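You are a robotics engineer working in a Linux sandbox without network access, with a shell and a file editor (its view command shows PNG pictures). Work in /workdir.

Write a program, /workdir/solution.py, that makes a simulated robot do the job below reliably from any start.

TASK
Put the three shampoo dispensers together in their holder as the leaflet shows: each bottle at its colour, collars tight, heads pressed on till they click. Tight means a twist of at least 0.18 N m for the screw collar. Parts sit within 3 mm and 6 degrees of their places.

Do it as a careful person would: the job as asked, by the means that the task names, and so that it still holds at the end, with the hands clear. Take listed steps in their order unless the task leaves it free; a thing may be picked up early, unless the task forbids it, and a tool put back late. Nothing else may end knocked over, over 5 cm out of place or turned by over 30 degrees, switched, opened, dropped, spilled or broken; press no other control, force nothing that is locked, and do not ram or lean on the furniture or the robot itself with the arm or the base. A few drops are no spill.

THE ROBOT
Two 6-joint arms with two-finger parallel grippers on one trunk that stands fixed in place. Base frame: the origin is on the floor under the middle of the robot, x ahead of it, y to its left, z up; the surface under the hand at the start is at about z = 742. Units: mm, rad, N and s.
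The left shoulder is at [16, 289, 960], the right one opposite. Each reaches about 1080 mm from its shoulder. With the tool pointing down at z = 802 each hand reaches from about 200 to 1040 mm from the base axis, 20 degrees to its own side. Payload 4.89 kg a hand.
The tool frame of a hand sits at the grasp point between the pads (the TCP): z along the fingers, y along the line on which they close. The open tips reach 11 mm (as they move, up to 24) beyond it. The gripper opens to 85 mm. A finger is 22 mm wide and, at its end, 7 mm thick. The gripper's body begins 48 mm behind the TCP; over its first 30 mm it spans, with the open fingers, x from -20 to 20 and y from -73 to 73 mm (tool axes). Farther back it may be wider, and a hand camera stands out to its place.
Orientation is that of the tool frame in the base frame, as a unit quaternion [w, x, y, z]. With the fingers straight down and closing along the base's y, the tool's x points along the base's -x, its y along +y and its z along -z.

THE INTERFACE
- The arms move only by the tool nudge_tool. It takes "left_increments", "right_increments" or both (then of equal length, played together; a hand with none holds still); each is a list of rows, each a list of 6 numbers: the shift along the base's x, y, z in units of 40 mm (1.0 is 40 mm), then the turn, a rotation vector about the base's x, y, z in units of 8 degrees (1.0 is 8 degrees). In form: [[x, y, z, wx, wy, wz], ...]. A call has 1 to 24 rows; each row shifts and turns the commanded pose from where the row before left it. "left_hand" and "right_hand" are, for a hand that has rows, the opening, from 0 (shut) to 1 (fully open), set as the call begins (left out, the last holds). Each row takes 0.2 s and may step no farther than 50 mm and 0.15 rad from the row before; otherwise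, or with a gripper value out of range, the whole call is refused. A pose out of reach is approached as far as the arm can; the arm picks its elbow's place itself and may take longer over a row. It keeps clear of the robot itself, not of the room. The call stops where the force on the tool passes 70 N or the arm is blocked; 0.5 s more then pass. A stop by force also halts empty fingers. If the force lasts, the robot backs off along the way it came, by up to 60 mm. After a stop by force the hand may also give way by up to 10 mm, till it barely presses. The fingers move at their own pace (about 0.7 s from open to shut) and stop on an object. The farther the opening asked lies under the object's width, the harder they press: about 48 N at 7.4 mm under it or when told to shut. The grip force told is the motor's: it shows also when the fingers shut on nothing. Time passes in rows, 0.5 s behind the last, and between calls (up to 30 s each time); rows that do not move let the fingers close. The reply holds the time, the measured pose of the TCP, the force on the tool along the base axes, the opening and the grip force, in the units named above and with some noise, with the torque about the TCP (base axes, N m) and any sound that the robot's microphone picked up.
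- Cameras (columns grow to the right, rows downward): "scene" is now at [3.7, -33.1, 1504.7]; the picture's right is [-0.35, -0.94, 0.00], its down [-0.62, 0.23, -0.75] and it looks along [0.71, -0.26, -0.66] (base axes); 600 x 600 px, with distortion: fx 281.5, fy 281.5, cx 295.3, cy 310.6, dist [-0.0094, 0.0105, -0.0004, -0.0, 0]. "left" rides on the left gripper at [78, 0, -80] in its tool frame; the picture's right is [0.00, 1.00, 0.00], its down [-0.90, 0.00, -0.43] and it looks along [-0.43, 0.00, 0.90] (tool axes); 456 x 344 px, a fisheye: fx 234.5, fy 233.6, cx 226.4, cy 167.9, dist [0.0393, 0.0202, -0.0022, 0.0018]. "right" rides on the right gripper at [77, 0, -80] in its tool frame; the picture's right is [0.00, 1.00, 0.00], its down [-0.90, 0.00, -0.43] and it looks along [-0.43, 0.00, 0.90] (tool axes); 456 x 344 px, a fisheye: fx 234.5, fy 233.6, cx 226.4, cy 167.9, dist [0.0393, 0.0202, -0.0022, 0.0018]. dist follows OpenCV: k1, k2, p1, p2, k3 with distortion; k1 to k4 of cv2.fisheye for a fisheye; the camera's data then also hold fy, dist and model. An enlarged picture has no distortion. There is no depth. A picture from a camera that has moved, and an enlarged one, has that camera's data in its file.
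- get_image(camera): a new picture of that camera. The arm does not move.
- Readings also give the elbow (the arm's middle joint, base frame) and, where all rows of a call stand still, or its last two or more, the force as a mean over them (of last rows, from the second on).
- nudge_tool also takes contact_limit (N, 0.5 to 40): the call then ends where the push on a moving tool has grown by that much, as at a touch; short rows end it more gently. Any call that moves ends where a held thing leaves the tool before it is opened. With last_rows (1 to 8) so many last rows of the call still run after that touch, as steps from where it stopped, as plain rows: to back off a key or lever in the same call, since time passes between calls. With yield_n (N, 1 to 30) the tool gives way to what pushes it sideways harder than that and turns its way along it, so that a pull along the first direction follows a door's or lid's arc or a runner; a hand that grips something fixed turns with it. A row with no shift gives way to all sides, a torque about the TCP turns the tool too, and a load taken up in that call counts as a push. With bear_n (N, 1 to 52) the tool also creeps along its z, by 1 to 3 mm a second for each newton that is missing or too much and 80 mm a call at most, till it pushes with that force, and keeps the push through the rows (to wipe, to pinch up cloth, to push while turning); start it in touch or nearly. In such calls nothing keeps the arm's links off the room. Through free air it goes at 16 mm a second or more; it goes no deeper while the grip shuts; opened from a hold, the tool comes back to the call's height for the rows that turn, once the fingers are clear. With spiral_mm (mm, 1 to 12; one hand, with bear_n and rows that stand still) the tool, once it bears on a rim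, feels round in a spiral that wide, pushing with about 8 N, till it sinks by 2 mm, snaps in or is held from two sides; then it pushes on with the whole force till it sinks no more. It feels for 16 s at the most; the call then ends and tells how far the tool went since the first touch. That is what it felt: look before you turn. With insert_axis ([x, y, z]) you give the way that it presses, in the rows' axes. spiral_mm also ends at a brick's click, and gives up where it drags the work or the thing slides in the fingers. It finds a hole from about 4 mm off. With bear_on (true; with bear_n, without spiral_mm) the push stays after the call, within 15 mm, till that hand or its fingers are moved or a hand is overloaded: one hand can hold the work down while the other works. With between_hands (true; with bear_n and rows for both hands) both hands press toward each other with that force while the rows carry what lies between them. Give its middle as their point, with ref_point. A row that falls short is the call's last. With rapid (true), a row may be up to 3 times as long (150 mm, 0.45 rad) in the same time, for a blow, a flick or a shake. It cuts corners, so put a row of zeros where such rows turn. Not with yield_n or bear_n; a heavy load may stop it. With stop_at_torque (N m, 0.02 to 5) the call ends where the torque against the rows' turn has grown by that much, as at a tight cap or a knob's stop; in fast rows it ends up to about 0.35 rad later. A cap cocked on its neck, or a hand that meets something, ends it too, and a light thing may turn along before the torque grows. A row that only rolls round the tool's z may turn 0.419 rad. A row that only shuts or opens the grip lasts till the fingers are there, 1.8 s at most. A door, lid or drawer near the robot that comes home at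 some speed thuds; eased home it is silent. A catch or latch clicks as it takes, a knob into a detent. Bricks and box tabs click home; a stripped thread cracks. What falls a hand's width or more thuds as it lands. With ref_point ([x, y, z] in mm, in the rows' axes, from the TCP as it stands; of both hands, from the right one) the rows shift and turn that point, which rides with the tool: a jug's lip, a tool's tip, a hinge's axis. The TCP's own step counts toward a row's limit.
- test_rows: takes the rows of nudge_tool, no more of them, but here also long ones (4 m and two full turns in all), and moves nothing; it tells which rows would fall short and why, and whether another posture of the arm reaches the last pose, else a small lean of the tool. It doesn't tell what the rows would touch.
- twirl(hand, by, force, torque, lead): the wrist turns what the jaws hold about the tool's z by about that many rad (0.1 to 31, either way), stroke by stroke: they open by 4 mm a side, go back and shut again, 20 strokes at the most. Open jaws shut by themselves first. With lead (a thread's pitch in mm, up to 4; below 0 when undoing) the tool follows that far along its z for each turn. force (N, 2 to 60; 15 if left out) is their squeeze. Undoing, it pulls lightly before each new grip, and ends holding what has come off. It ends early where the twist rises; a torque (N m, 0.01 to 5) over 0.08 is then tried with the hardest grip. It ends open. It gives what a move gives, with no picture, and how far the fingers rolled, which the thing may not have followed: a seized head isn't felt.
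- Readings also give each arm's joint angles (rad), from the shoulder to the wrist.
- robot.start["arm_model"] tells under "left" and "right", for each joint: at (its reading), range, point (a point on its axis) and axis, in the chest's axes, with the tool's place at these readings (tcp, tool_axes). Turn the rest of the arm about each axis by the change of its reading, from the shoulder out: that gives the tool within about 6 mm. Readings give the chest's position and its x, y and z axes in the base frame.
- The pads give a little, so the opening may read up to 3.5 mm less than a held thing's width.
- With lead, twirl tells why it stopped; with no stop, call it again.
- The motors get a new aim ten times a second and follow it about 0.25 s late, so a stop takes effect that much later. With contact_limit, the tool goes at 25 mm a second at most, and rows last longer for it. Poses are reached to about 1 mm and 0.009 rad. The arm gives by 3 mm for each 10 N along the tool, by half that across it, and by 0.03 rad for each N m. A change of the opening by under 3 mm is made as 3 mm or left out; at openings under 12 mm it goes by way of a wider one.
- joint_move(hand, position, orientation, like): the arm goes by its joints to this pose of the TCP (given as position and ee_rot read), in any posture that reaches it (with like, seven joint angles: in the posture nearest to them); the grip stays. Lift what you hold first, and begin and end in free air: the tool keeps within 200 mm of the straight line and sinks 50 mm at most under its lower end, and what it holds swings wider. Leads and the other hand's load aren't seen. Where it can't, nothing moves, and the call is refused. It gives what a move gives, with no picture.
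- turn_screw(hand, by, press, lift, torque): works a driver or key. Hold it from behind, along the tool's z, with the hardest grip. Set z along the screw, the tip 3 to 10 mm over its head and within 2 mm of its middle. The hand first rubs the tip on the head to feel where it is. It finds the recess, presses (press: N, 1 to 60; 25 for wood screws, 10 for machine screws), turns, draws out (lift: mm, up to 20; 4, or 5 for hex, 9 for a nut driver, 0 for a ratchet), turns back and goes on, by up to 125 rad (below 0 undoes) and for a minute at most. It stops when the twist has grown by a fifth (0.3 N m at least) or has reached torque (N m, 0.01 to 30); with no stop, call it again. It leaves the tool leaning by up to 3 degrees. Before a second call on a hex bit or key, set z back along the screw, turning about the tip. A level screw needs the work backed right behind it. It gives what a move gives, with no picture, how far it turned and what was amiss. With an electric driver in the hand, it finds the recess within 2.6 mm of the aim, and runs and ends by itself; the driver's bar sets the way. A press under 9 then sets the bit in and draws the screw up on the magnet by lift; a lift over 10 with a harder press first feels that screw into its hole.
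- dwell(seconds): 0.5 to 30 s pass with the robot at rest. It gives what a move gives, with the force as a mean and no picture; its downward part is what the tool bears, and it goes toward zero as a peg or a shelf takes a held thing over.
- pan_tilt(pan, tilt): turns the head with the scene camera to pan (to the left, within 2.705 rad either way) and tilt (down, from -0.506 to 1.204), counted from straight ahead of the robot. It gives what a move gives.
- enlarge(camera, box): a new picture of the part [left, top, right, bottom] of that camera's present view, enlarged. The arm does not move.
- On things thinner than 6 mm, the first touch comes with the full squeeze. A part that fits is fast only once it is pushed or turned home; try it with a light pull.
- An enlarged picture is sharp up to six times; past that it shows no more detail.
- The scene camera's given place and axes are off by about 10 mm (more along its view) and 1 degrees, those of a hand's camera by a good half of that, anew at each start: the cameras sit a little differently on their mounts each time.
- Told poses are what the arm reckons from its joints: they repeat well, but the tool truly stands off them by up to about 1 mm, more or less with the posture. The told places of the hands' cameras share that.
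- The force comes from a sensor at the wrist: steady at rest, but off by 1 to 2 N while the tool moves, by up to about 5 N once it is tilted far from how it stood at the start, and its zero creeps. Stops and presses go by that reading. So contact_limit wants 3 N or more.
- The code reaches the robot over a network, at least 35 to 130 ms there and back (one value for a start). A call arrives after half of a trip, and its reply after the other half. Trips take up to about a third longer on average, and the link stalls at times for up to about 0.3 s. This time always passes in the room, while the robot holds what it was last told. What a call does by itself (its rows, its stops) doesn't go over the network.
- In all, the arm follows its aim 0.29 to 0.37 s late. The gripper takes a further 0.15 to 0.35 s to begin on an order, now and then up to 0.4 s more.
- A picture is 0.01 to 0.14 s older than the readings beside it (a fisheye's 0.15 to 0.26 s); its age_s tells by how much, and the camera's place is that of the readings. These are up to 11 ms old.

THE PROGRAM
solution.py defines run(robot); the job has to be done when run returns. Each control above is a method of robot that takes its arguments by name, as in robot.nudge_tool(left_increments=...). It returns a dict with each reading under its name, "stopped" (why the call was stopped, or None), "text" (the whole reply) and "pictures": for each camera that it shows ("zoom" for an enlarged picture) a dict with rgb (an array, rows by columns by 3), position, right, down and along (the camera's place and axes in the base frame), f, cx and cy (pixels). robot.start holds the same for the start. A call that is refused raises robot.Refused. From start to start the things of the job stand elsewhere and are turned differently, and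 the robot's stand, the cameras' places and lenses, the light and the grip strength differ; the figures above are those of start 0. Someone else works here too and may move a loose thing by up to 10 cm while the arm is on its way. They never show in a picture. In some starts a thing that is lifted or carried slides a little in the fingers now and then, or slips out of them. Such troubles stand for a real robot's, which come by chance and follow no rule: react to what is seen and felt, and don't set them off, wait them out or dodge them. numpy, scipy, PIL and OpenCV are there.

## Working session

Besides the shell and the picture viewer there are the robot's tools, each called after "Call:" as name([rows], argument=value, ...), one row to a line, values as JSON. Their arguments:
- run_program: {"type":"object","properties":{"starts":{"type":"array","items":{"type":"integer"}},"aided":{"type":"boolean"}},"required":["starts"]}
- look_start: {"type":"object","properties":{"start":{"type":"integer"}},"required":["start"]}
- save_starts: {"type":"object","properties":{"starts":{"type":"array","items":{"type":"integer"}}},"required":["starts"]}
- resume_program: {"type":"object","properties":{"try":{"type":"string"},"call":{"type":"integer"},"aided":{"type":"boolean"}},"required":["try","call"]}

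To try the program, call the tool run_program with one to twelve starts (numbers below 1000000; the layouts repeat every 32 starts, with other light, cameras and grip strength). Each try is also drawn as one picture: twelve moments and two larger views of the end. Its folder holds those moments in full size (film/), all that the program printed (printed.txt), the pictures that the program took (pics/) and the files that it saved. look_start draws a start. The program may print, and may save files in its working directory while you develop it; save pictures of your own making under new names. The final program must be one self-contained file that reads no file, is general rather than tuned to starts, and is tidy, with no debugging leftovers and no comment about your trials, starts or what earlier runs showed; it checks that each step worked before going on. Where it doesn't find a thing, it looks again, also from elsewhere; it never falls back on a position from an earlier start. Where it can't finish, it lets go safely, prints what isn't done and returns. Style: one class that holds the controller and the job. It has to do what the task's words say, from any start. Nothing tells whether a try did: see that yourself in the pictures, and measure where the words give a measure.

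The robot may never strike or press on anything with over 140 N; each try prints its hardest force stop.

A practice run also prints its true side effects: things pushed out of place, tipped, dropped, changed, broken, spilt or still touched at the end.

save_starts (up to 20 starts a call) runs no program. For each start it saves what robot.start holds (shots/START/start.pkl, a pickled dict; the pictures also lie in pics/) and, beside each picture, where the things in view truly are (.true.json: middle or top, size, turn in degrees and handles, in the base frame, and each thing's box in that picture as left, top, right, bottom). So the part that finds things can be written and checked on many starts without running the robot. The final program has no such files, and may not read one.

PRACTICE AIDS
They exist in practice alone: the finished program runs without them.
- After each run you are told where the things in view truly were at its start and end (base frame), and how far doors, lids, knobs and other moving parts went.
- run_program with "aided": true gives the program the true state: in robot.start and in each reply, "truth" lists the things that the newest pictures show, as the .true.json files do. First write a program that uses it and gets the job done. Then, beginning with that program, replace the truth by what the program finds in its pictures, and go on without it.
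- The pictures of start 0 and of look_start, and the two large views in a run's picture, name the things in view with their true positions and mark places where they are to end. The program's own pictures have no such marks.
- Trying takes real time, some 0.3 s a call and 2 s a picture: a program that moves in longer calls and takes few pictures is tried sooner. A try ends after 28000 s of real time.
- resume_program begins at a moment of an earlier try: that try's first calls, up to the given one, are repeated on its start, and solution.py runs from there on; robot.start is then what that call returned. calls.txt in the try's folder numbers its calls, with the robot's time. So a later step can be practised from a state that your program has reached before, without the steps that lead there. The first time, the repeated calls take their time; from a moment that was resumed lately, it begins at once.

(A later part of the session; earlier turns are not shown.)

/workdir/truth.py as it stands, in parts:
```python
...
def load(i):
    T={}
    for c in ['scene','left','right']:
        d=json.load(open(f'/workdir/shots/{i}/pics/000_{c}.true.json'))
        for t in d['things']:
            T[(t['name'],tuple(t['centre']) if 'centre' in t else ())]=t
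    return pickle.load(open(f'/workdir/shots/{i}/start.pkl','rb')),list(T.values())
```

View /workdir/v/m.png

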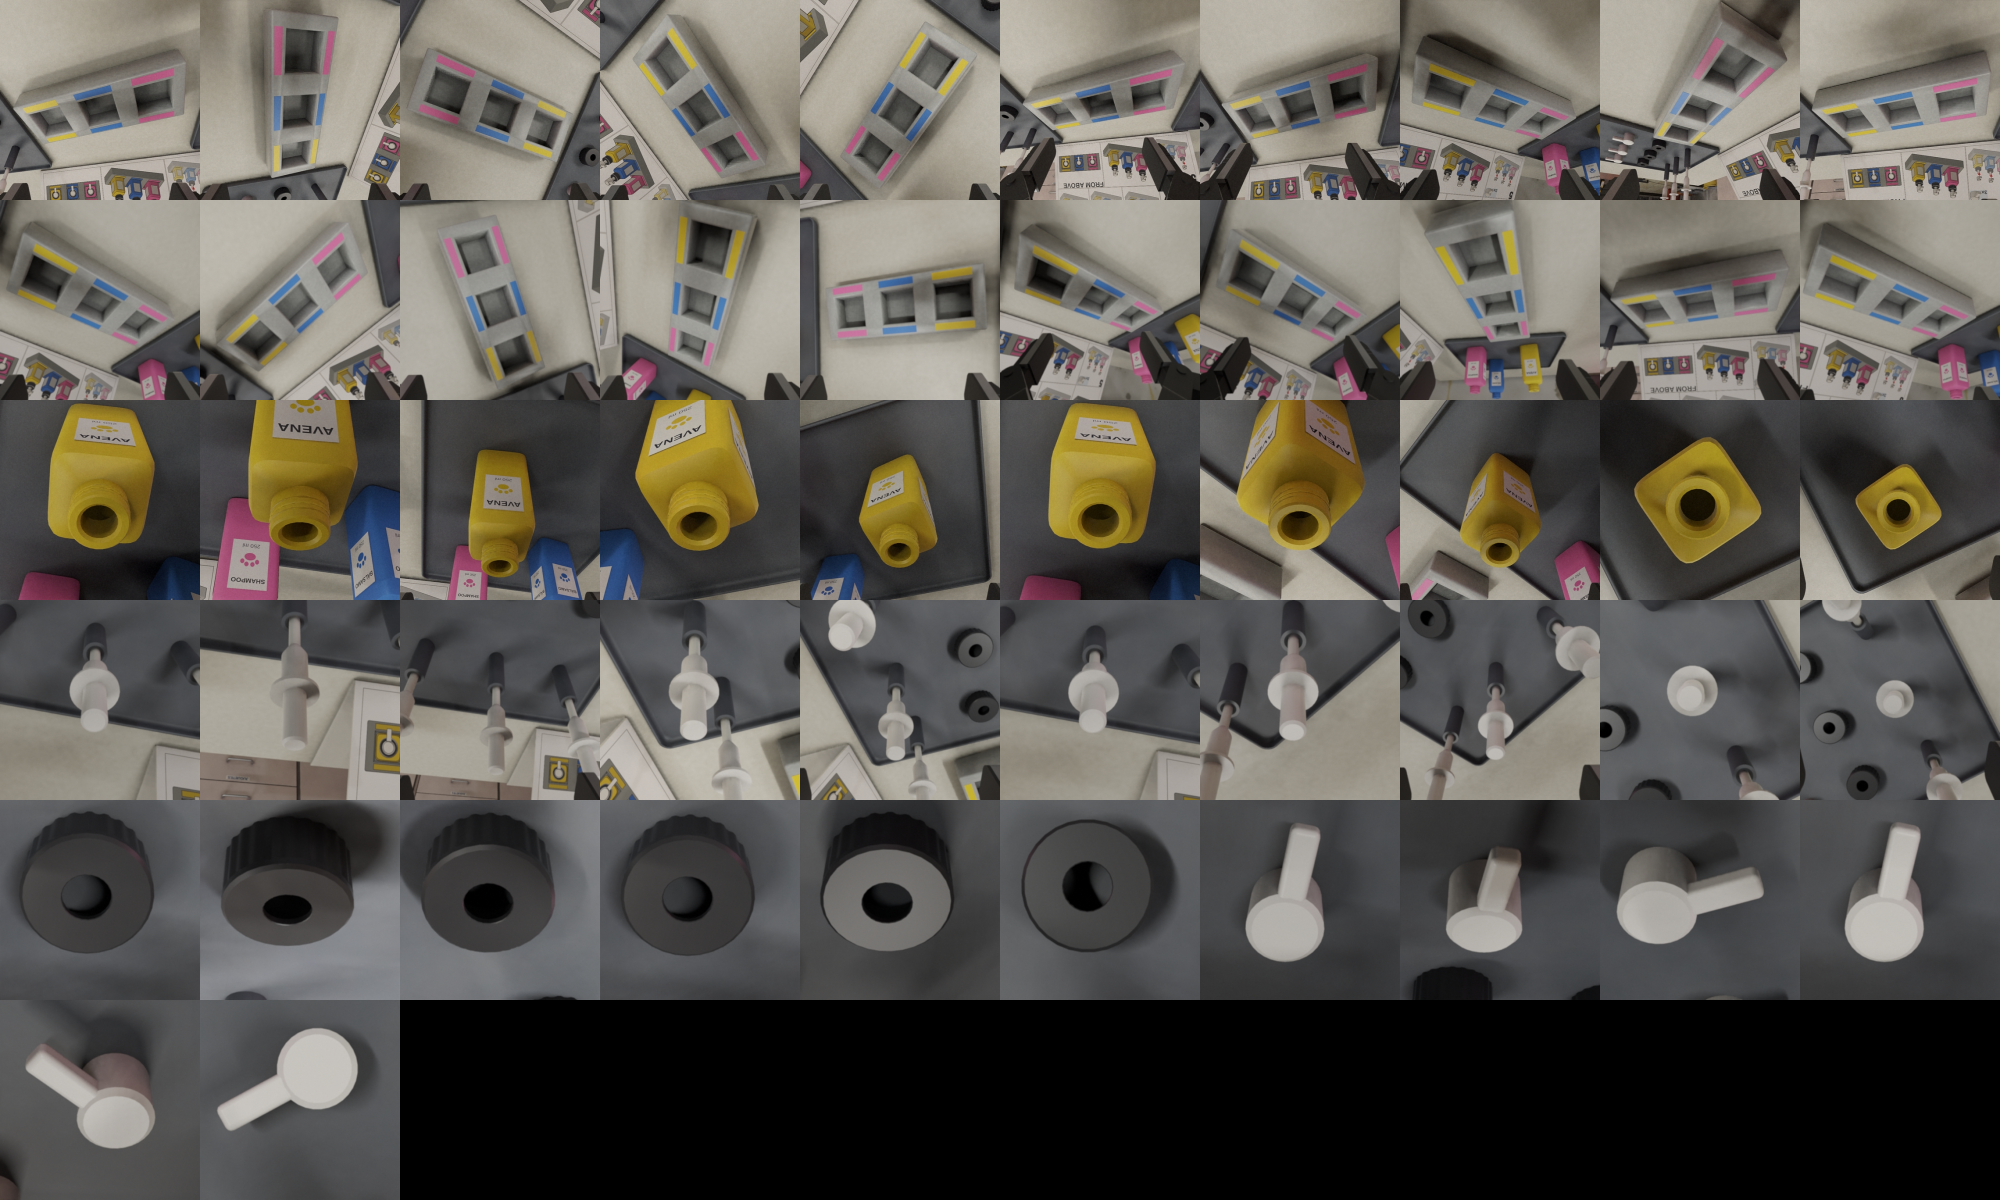

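```bash
cd /workdir && ls && cat base.py && cat truth.py && cat cal0.py && cat ortho.py && cat mont.py pr.sh
```

```text
base.py
cal.pkl
cal0.py
exp.py
mont.py
ortho.py
pics
pr.sh
runs
shots
solution.py
start0
truth.py
v
import time, pickle
import numpy as np
import cv2
from scipy.spatial.transform import Rotation as Rot

UP = np.array([0., 0., 1.])
DOWN = np.diag([-1., 1., -1.])
def rz(a): return Rot.from_rotvec([0, 0, a]).as_matrix()
def ry(a): return Rot.from_rotvec([0, a, 0]).as_matrix()
def att(yaw, lean=0.):
    """yaw: heading of the fingers' lean (deg); camera on the opposite side"""
    return rz(np.radians(yaw)) @ ry(-np.radians(lean)) @ DOWN

class Dev:
    def __init__(s, robot):
        s.robot = robot; s.r = dict(robot.start); s.truth = robot.start.get('truth'); s.n = 0
    def call(s, name, quiet=False, **k):
        t = time.time()
        r = getattr(s.robot, name)(**k); s.n += 1
        s.r.update(r)
        if r.get('truth'): s.truth = r['truth']
        if not quiet:
            h = k.get('hand') or ('left' if 'left_increments' in k else 'right')
            o = 'left' if h == 'right' else 'right'
            kk = {a: b for a, b in k.items() if 'incr' not in a}
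            txt = ' | '.join(l.replace(h + '_', '') for l in r['text'].split('\n') if not l.startswith((o + '_', 'chest', 'head', h + '_elbow', h + '_joint')))
            print(f'#{s.n} {name} {h} {kk} [{time.time()-t:.1f}s] pics={list(r.get("pictures",{}))} stopped={r["stopped"]} :: {txt}')
        return r
    def pos(s, h): return np.array(s.r[h + '_position'], float)
    def rot(s, h): return Rot.from_quat(s.r[h + '_ee_rot'], scalar_first=True).as_matrix()
    def force(s, h): return np.array(s.r[h + '_contact_force'], float)
    def rel(s, h, d=(0,0,0), w=(0,0,0), step=40., turn=0.12, grip=None, still=0, **k):
        d = np.array(d, float); w = np.array(w, float)
        n = max(1, int(np.ceil(max(np.linalg.norm(d) / step, np.linalg.norm(w) / turn))))
        rows = [list(np.r_[d / n / 40, np.degrees(w) / n / 8])] * n + [[0.] * 6] * still
        while rows:
            a = {h + '_increments': rows[:24]}; rows = rows[24:]
            if grip is not None: a[h + '_hand'] = grip / 85
            r = s.call('nudge_tool', **a, **k)
            if r['stopped']: break
        return r
    def go(s, h, p, R=None, fine=False, **k):
        R = s.rot(h) if R is None else R
        r = s.rel(h, np.array(p) - s.pos(h), Rot.from_matrix(R @ s.rot(h).T).as_rotvec(), **k)
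        if fine and not r['stopped']:
            r = s.rel(h, np.array(p) - s.pos(h), Rot.from_matrix(R @ s.rot(h).T).as_rotvec())
        return r
    def grip(s, h, w): return s.rel(h, grip=w)
    def find(s, name): return [t for t in s.truth if t['name'].endswith(name)]
    def show(s, *names):
        for t in s.truth:
            if any(n in t['name'] for n in names): print('     ', {k: v for k, v in t.items() if k != 'box'})
    def pic(s, h): return s.call('get_image', quiet=True, camera=h)['pictures'][h]
    def zoom(s, h, box): return s.call('enlarge', quiet=True, camera=h, box=[int(b) for b in box])['pictures']['zoom']
import json,pickle,numpy as np
def load(i):
    T={}
    for c in ['scene','left','right']:
        d=json.load(open(f'/workdir/shots/{i}/pics/000_{c}.true.json'))
        for t in d['things']:
            T[(t['name'],tuple(t['centre']) if 'centre' in t else ())]=t
    return pickle.load(open(f'/workdir/shots/{i}/start.pkl','rb')),list(T.values())
import pickle,cv2,numpy as np,sys
from scipy.spatial.transform import Rotation as Rot
from scipy.optimize import least_squares
from scipy.ndimage import map_coordinates
def rv(w): return Rot.from_rotvec(w).as_matrix()
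def cam(p,e):
    A=Rot.from_matrix(np.array([p['right'],p['down'],p['along']])).as_matrix()
    return p['position']+A.T@e[:3], rv(e[3:6])@A, p['f']*(1+(e[6] if len(e)>6 else 0)), np.array([p['cx'],p['cy']])
def proj(c,X):
    Y=(X-c[0])@c[1].T; return Y[:,:2]/Y[:,2:]*c[2]+c[3]
def stripes(dim):
    pitch,L,y0,y1=dim; P=[];Tn=[]
    for k in(-1,0,1):
        for s in(-1,1):
            for t in np.linspace(-.42,.42,12):
                for y in(y0,y1): P.append([k*pitch+t*L,s*y,0]);Tn.append([1,0,0])
            for t in(.3,.5,.7):
                for x in(-.5,.5): P.append([k*pitch+x*L,s*(y0+t*(y1-y0)),0]);Tn.append([0,1,0])
    return np.array(P,float),np.array(Tn,float)
def chroma(rgb):
    f=rgb.astype(np.float32); return cv2.GaussianBlur(f.max(2)-f.min(2),(0,0),1.0)
def solve(run,h,verbose=True,FREE=True):
    out,T=pickle.load(open(run+'/data.pkl','rb'))
    V=[o for o in out if o['tag']=='holder' and o['hand']==h]
    K=[t for t in T if t['name']=='bottle holder'][0]
    x=np.r_[np.zeros(7),K['centre'][:2],K['centre'][2]+20,np.radians(K['yaw']),82,54,31,41]
    W=lambda x,P:P@rv([0,0,x[10]]).T+x[7:10]
    cen=np.array([[k*82,s*36,0] for k in(-1,0,1) for s in(-1,1)],float)
    obs=[]
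    for o in V:
        ch=chroma(o['pic']['rgb']); n,l,st,ce=cv2.connectedComponentsWithStats((ch>50).astype(np.uint8)); ce=ce[1:][st[1:,4]>80]
        u=proj(cam(o['pic'],x[:7]),W(x,cen)); obs.append(ce[np.linalg.norm(u[:,None]-ce,axis=2).argmin(1)])
    idx=[0,1,2,3,4,5,7,8,9,10]
    def put(y,idx): z=x.copy(); z[idx]=y; return z
    x=put(least_squares(lambda y:np.concatenate([(proj(cam(o['pic'],put(y,idx)[:7]),W(put(y,idx),cen))-b).ravel() for o,b in zip(V,obs)]),x[idx],loss='cauchy',f_scale=3).x,idx)
    if FREE: idx=idx+[6,11,12,13,14]
    else: pass
    for R in(5,3,2,2):
        obs=[]
        for o in V:
            ch=chroma(o['pic']['rgb']);c=cam(o['pic'],x[:7]);P,Tn=stripes(x[11:]);u=proj(c,W(x,P));t=proj(c,W(x,P+Tn*.1))-u;n=t[:,::-1]*[1,-1];n/=np.linalg.norm(n,axis=1)[:,None]
            s=np.arange(-R,R+.01,.1);S=lambda s:map_coordinates(ch,(u[:,None]+n[:,None]*s[None,:,None]).transpose(2,0,1)[::-1],order=3,mode='nearest')
            g=np.abs(S(s+.5)-S(s-.5));k=g.argmax(1);ok=(g.max(1)>8)&(k>0)&(k<len(s)-1)
            obs.append((u+n*s[k][:,None],n,ok))
        def res(y,split=False):
            z=put(y,idx);P=W(z,stripes(z[11:])[0]);r=[((proj(cam(o['pic'],z[:7]),P)-q)*n).sum(1)[ok] for o,(q,n,ok) in zip(V,obs)]
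            return r if split else np.concatenate(r)
        x=put(least_squares(res,x[idx],loss='cauchy',f_scale=.5).x,idx)
    if verbose: print(run[-7:],h,'t',x[:3].round(2),'w',np.degrees(x[3:6]).round(2),'f %.4f'%x[6],'holder',(x[7:10]-K['centre']).round(1),np.degrees(x[10]).round(1)-K['yaw'],'dim',x[11:].round(2),'\n     rms',[round(float(np.median(abs(r))*1.48),2) for r in res(x[idx],True)])
    return x
if __name__=='__main__':
    E={}
    for s in(16,19,9):
        for h in('left','right'):
            solve(f'runs/011_start{s}',h)
            E[s,h]=solve(f'runs/011_start{s}',h,FREE=False)[:6]
    pickle.dump(E,open('cal.pkl','wb'))
# draw side/top metric overlays to read off dimensions
import pickle,cv2,numpy as np,sys
from cal0 import *
E=pickle.load(open('cal.pkl','rb'))
s=16
out,T=pickle.load(open(f'runs/011_start{s}/data.pkl','rb'))
def side(o,ax,z0,zr,rr,sc):
    c=cam(o['pic'],E[s,o['hand']]); d=ax-c[0][:2]; d/=np.linalg.norm(d); e=np.array([d[1],-d[0]])
    r,z=np.meshgrid(np.arange(-rr,rr,1/sc),np.arange(zr[1],zr[0],-1/sc))
    X=np.c_[ax[0]+r.ravel()*e[0],ax[1]+r.ravel()*e[1],z0+z.ravel()]
    u=proj(c,X).astype(np.float32).reshape(*r.shape,2)
    im=cv2.remap(o['pic']['rgb'][:,:,::-1].copy(),u[...,0],u[...,1],cv2.INTER_CUBIC)
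    for zz in range(int(np.ceil(zr[0]/5)*5),zr[1],5):
        y=int((zr[1]-zz)*sc); cv2.line(im,(0,y),(25,y),(0,0,255),1); im[y,::6]=(0,0,255); cv2.putText(im,str(zz),(0,y-2),0,.4,(0,255,255),1)
    for x in range(-rr//5*5,rr,5):
        if x>-rr: im[::6,int((x+rr)*sc)]=(0,255,0)
    return im
P=[o for o in out if o['tag']=='dip pump'];B=[o for o in out if 'bottle' in o['tag']]
a=side(P[2],P[0]['X'][:2],742,(20,150),25,8);b=side(B[2],B[0]['X'][:2],742,(0,130),40,8)
cv2.imwrite('v/m.png',np.hstack([a,b]))
import sys,cv2,numpy as np
# usage: mont.py out cols size files...
out,cols,size=sys.argv[1],int(sys.argv[2]),int(sys.argv[3])
ims=[]
for f in sys.argv[4:]:
    im=cv2.imread(f); s=size/max(im.shape[:2])
    im=cv2.resize(im,None,fx=s,fy=s,interpolation=cv2.INTER_AREA if s<1 else cv2.INTER_CUBIC)
    cv2.putText(im,f.split('/')[-1][:-4],(3,14),0,0.5,(0,0,255),1)
    ims.append(im)
H=max(i.shape[0] for i in ims);W=max(i.shape[1] for i in ims)
ims=[cv2.copyMakeBorder(i,0,H-i.shape[0],0,W-i.shape[1],cv2.BORDER_CONSTANT) for i in ims]
while len(ims)%cols: ims.append(np.zeros_like(ims[0]))
cv2.imwrite(out,np.vstack([np.hstack(ims[i:i+cols]) for i in range(0,len(ims),cols)]))
#!/bin/bash
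# compact print of a run's log
d=${1:-$(ls -d runs/* | tail -1)}
sed -E "s/ pics=\[\]//; s/ \| (left|right) joints allow[^|]*//; s/contact_force/F/; s/ft_torque/T/; s/gripper_width/w/; s/grasp_force/g/; s/position/p/; s/stopped=None //; s/'size': \[[^]]*\], //; s/nudge_tool //; s/'//g; s/time_s/t/; s/ee_rot/q/; s/: / /g; s/; the commanded pose now[^:|]*//g; s/\| stopped .*//; s/\| q \[[^]]*\] //" $d/printed.txt
```

```bash
cd /workdir && cat exp.py && ls runs shots | head -80
```

```text
def run(robot):
    d = Dev(robot); T = list(d.truth); out = []
    def project(p, X):
        c = np.array([p['right'], p['down'], p['along']]) @ (X - p['position'])
        r = np.hypot(c[0], c[1]); t = np.arctan2(r, c[2]); k = p['dist']
        t = t * (1 + k[0] * t**2 + k[1] * t**4 + k[2] * t**6 + k[3] * t**8)
        return np.array([p['cx'] + p['f'] * t * c[0] / r, p['cy'] + p['fy'] * t * c[1] / r])
    mount = {}
    for h in ('left', 'right'):
        p = robot.start['pictures'][h]; R = d.rot(h)
        mount[h] = (R.T @ (p['position'] - d.pos(h)), np.array([p['right'], p['down'], p['along']]) @ R)
    def shot(h, X, rad, tag):
        p = dict(robot.start['pictures'][h]); R = d.rot(h)
        p['position'] = d.pos(h) + R @ mount[h][0]; p['right'], p['down'], p['along'] = mount[h][1] @ R.T
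        c = project(p, X); s = 234 * rad / np.linalg.norm(X - p['position'])
        r = d.call('enlarge', quiet=True, camera=h, box=[int(max(0, c[0] - s)), int(max(0, c[1] - s)), int(min(455, c[0] + s)), int(min(343, c[1] + s))])
        out.append(dict(tag=tag, hand=h, pic=dict(r['pictures']['zoom']), pos=d.pos(h), R=R, X=X, q=d.r[h + '_joint angles'], w=d.r[h + '_gripper_width'], keys=list(r), c=c, s=s))
    K = d.find('holder')[0]; Kc = np.array(K['centre']) + [0, 0, 20]
    park = {'left': [450, 300, 1080], 'right': [450, -300, 1080]}
    for h in ('left', 'right'): d.go(h, park[h], att(0))
    for h in ('left', 'right'):
        hd = -25 if h == 'left' else 25
        for lean, roll, dist, dh in ((25, 0, 200, 0), (25, 70, 200, 0), (25, 140, 200, 0), (25, -70, 200, 0), (25, -140, 200, 0), (25, 0, 110, 0), (10, 0, 120, 0), (35, 0, 170, 45), (35, 0, 170, -45), (40, 0, 230, 0)):
            R0 = att(hd + dh, lean); R = R0 @ rz(np.radians(roll))
            if abs(roll) == 70: d.go(h, Kc - R[:, 2] * dist, R0)
            d.go(h, Kc - R[:, 2] * dist, R, still=2)
            shot(h, Kc, 130, 'holder')
        d.go(h, park[h], att(0))
    for h, name, k, dz, rad in (('left', 'yellow pump bottle', 0, 45, 45), ('right', 'dip pump', 1, 40, 50), ('right', 'collar', 1, 0, 28), ('right', 'head', 1, 0, 32)):
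        X = np.array([t for t in T if t['name'].endswith(name)][k]['centre']) + [0, 0, dz]
        d.go(h, [X[0] - 60, X[1], 1000], att(0))
        for yaw, lean, dist in ((0, 0, 70), (0, 25, 75), (60, 10, 75), (0, 0, 75), (-60, 10, 75), (-130, -20, 75)):
            if name in ('collar', 'head') and yaw == -130: dist = 110
            R = att(yaw, lean); d.go(h, X - R[:, 2] * dist, R, still=2); shot(h, X, rad, name)
            if dz and lean: shot(h, X - [0, 0, dz], 80, name)
        d.go(h, [X[0] - 60, X[1], 1000], R)
    pickle.dump((out, T), open('data.pkl', 'wb'))
    print('.' * 1500)
runs:
002_start1
004_start16
005_start16
006_start16
007_start16
008_start16
009_start0
009_start1
009_start16
009_start9
010_start16
011_start16
011_start19
011_start9

shots:
0
1
10
11
12
13
14
15
16
17
18
19
2
20
21
22
23
24
25
26
27
28
29
3
30
31
4
5
6
7
8
9
```

```bash
cd /workdir && sed -i 's/y=int((zr\[1\]-zz)\*sc);/y=min(im.shape[0]-1,int((zr[1]-zz)*sc));/' ortho.py && python ortho.py && ls start0/pics runs/011_start16 runs/011_start16/pics | head -40
```

```text
runs/011_start16:
calls.txt
data.pkl
film
film.png
pics
printed.txt
solution.py

runs/011_start16/pics:
000_left.json
000_left.png
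000_right.json
000_right.png
000_scene.json
000_scene.png
005_zoom.json
005_zoom.png
008_zoom.json
008_zoom.png
011_zoom.json
011_zoom.png
015_zoom.json
015_zoom.png
017_zoom.json
017_zoom.png
020_zoom.json
020_zoom.png
022_zoom.json
022_zoom.png
024_zoom.json
024_zoom.png
027_zoom.json
027_zoom.png
029_zoom.json
029_zoom.png
033_zoom.json
033_zoom.png
037_zoom.json
037_zoom.png
```

View /workdir/v/m.png

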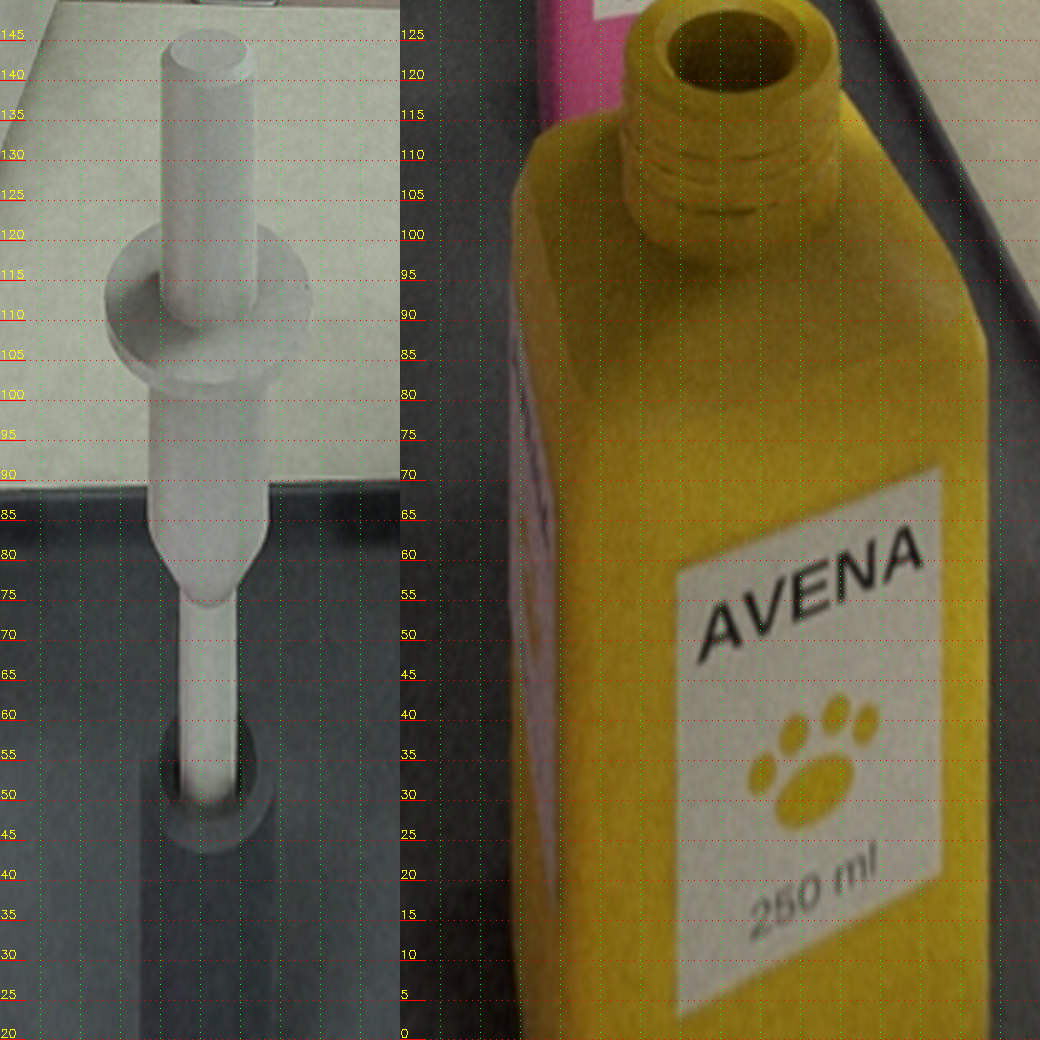

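View /workdir/start0/pics/000_scene.png

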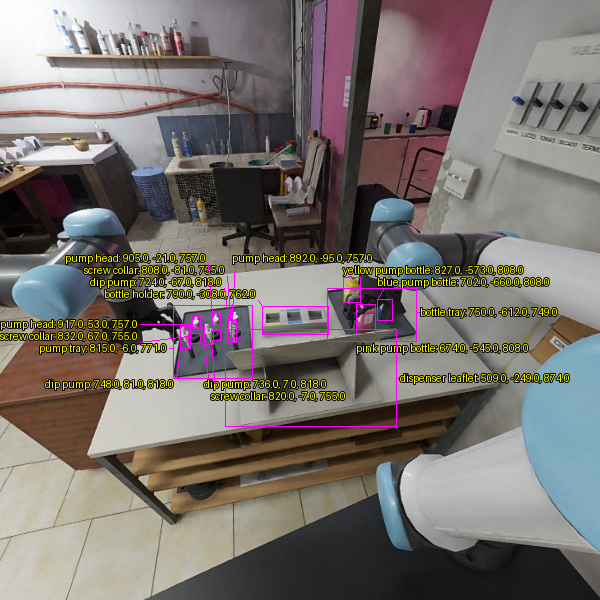

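```bash
cd /workdir && cat > view011.py <<'E'
import pickle,cv2,numpy as np,sys
s=sys.argv[1]
out,T=pickle.load(open(f'runs/011_start{s}/data.pkl','rb'))
sel=[o for o in out if o['tag'] in sys.argv[2:]]
ims=[cv2.resize(o['pic']['rgb'][:,:,::-1],(400,400),interpolation=cv2.INTER_AREA) for o in sel][:12]
while len(ims)%4: ims.append(ims[0]*0)
cv2.imwrite('v/m.png',np.vstack([np.hstack(ims[i:i+4]) for i in range(0,len(ims),4)]))
E
python view011.py 16 collar head; cp v/m.png v/m1.png; python view011.py 19 holder; python - <<'E'
import pickle
out,T=pickle.load(open('/workdir/runs/011_start16/data.pkl','rb'))
for t in T: print({k:v for k,v in t.items() if k!='box'})
import sys; sys.path.insert(0,'/workdir')
from truth import load
s,T=load(0)
print(s.keys()); print(s['arm_model']); print({k:v for k,v in s['pictures']['left'].items() if k!='rgb'}); print({k:v for k,v in s['pictures']['scene'].items() if k!='rgb'})
E
```

```text
{'name': 'bottle holder', 'centre': [852.0, 2.0, 758.0], 'size': [250.0, 90.0, 40.0], 'yaw': -102.0, 'tilt': 0, 'foot_top_z': [738.0, 778.0]}
{'name': 'pink pump bottle', 'centre': [889.0, 286.0, 804.0], 'size': [50.0, 50.0, 124.0], 'yaw': -74.0, 'tilt': 0, 'foot_top_z': [742.0, 866.0]}
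{'name': 'dip pump', 'centre': [890.0, -214.0, 814.0], 'size': [26.0, 26.0, 144.0], 'yaw': -88.0, 'tilt': 0, 'foot_top_z': [742.0, 886.0]}
{'name': 'blue pump bottle', 'centre': [822.0, 384.0, 804.0], 'size': [50.0, 50.0, 124.0], 'yaw': -85.0, 'tilt': 0, 'foot_top_z': [742.0, 866.0]}
{'name': 'dip pump', 'centre': [893.0, -289.0, 814.0], 'size': [26.0, 26.0, 144.0], 'yaw': -88.0, 'tilt': 0, 'foot_top_z': [742.0, 886.0]}
{'name': 'yellow pump bottle', 'centre': [736.0, 259.0, 804.0], 'size': [50.0, 50.0, 124.0], 'yaw': -69.0, 'tilt': 0, 'foot_top_z': [742.0, 866.0]}
{'name': 'dip pump', 'centre': [897.0, -364.0, 814.0], 'size': [26.0, 26.0, 144.0], 'yaw': -88.0, 'tilt': 0, 'foot_top_z': [742.0, 886.0]}
{'name': 'screw collar', 'centre': [805.0, -218.0, 751.0], 'size': [36.0, 36.0, 18.0], 'yaw': 92.0, 'tilt': 0, 'foot_top_z': [742.0, 760.0]}
{'name': 'pump head', 'centre': [720.0, -222.0, 753.0], 'size': [25.0, 46.0, 22.0], 'yaw': -88.0, 'tilt': 0, 'foot_top_z': [742.0, 764.0]}
{'name': 'screw collar', 'centre': [809.0, -293.0, 751.0], 'size': [36.0, 36.0, 18.0], 'yaw': 92.0, 'tilt': 0, 'foot_top_z': [742.0, 760.0]}
{'name': 'pump head', 'centre': [723.0, -297.0, 753.0], 'size': [25.0, 46.0, 22.0], 'yaw': -88.0, 'tilt': 0, 'foot_top_z': [742.0, 764.0]}
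{'name': 'screw collar', 'centre': [812.0, -368.0, 751.0], 'size': [36.0, 36.0, 18.0], 'yaw': 92.0, 'tilt': 0, 'foot_top_z': [742.0, 760.0]}
{'name': 'pump head', 'centre': [726.0, -372.0, 753.0], 'size': [25.0, 46.0, 22.0], 'yaw': -88.0, 'tilt': 0, 'foot_top_z': [742.0, 764.0]}
{'name': 'bottle tray', 'centre': [794.0, 322.0, 745.0], 'size': [260.0, 320.0, 14.0], 'yaw': -78.0, 'tilt': 0, 'foot_top_z': [738.0, 752.0]}
{'name': 'pump tray', 'centre': [814.0, -293.0, 768.0], 'size': [260.0, 320.0, 59.0], 'yaw': -88.0, 'tilt': 0, 'foot_top_z': [738.0, 797.0]}
dict_keys(['stopped', 'text', 'time_s', 'left_position', 'left_ee_rot', 'left_contact_force', 'left_ft_torque', 'left_gripper_width', 'left_grasp_force', 'left_joint angles', 'left_elbow', 'right_position', 'right_ee_rot', 'right_contact_force', 'right_ft_torque', 'right_gripper_width', 'right_grasp_force', 'right_joint angles', 'right_elbow', 'chest position', 'chest axes', 'head pan, tilt', 'pictures', 'arm_model'])
{'left': {'at': [0.32097, 0.19042, 0.0, 1.64445, 1.83556, 1.57045, 0.32114], 'range': [[-2.96706, 2.96706], [-1.65806, 1.95477], [0.0, 0.0], [0.03491, 2.86234], [-1.15192, 4.76475], [-2.96706, 2.96706], [-3.05433, 3.05433]], 'point': [[60.0, 420.0, 0.0], [16.5, 289.0, 0.0], [16.5, 289.0, 0.0], [134.2, 388.0, 417.3], [493.2, 268.6, 315.0], [453.2, 148.1, 315.0], [548.1, 116.5, 215.0]], 'axis': [[0.0, 0.0, -1.0], [0.3154, 0.9489, 0.0], [0.0, 0.0, 0.0], [0.3154, 0.9489, 0.0], [-0.3154, -0.9489, 0.0], [0.9489, -0.3154, 0.0006], [-0.0004, 0.0005, 1.0]], 'slides': [False, False, False, False, False, False, False], 'tcp': [548.2, 116.4, 73.0], 'tool_axes': [[-1.0, -0.0002, -0.0004], [-0.0002, 1.0, -0.0005], [0.0004, -0.0005, -1.0]]}, 'right': {'at': [-0.27698, -0.2166, 0.0, 2.09614, 1.88059, 1.57132, -0.27663],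 'range': [[-2.96706, 2.96706], [-1.65806, 1.95477], [0.0, 0.0], [0.03491, 2.86234], [-1.15192, 4.76475], [-2.96706, 2.96706], [-3.05433, 3.05433]], 'point': [[60.0, -420.0, 0.0], [97.7, -287.3, 0.0], [97.7, -287.3, 0.0], [-25.9, -388.3, 415.1], [333.3, -490.4, 295.9], [368.0, -368.3, 295.9], [464.3, -395.7, 196.0]], 'axis': [[0.0, 0.0, 1.0], [0.2734, 0.9619, 0.0], [0.0, 0.0, 0.0], [0.2734, 0.9619, 0.0], [-0.2734, -0.9619, 0.0], [-0.9619, 0.2734, -0.0008], [0.0007, -0.0007, -1.0]], 'slides': [False, False, False, False, False, False, False], 'tcp': [464.4, -395.8, 53.9], 'tool_axes': [[-1.0, 0.0004, -0.0007], [0.0004, 1.0, -0.0007], [0.0007, -0.0007, -1.0]]}}
{'position': array([ 471.1,  117.1, 1111.8]), 'right': array([-1.4e-03,  1.0e+00, -3.0e-04]), 'down': array([0.9028, 0.0014, 0.4301]), 'along': array([ 4.301e-01,  3.000e-04, -9.028e-01]), 'f': 234.5, 'cx': 226.4, 'cy': 167.9, 'fy': 233.6, 'dist': array([ 0.0393,  0.0202, -0.0022,  0.0018]), 'model': 'fisheye', 'age_s': 0.215}
{'position': array([   3.7,  -33.1, 1504.7]), 'right': array([-0.3457, -0.9383,  0.    ]), 'down': array([-0.617 ,  0.2273, -0.7534]), 'along': array([ 0.707 , -0.2605, -0.6575]), 'f': 281.5, 'cx': 295.3, 'cy': 310.6, 'fy': 281.5, 'dist': array([-0.0094,  0.0105, -0.0004, -0.    ,  0.    ]), 'model': 'radial', 'age_s': 0.02}
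```

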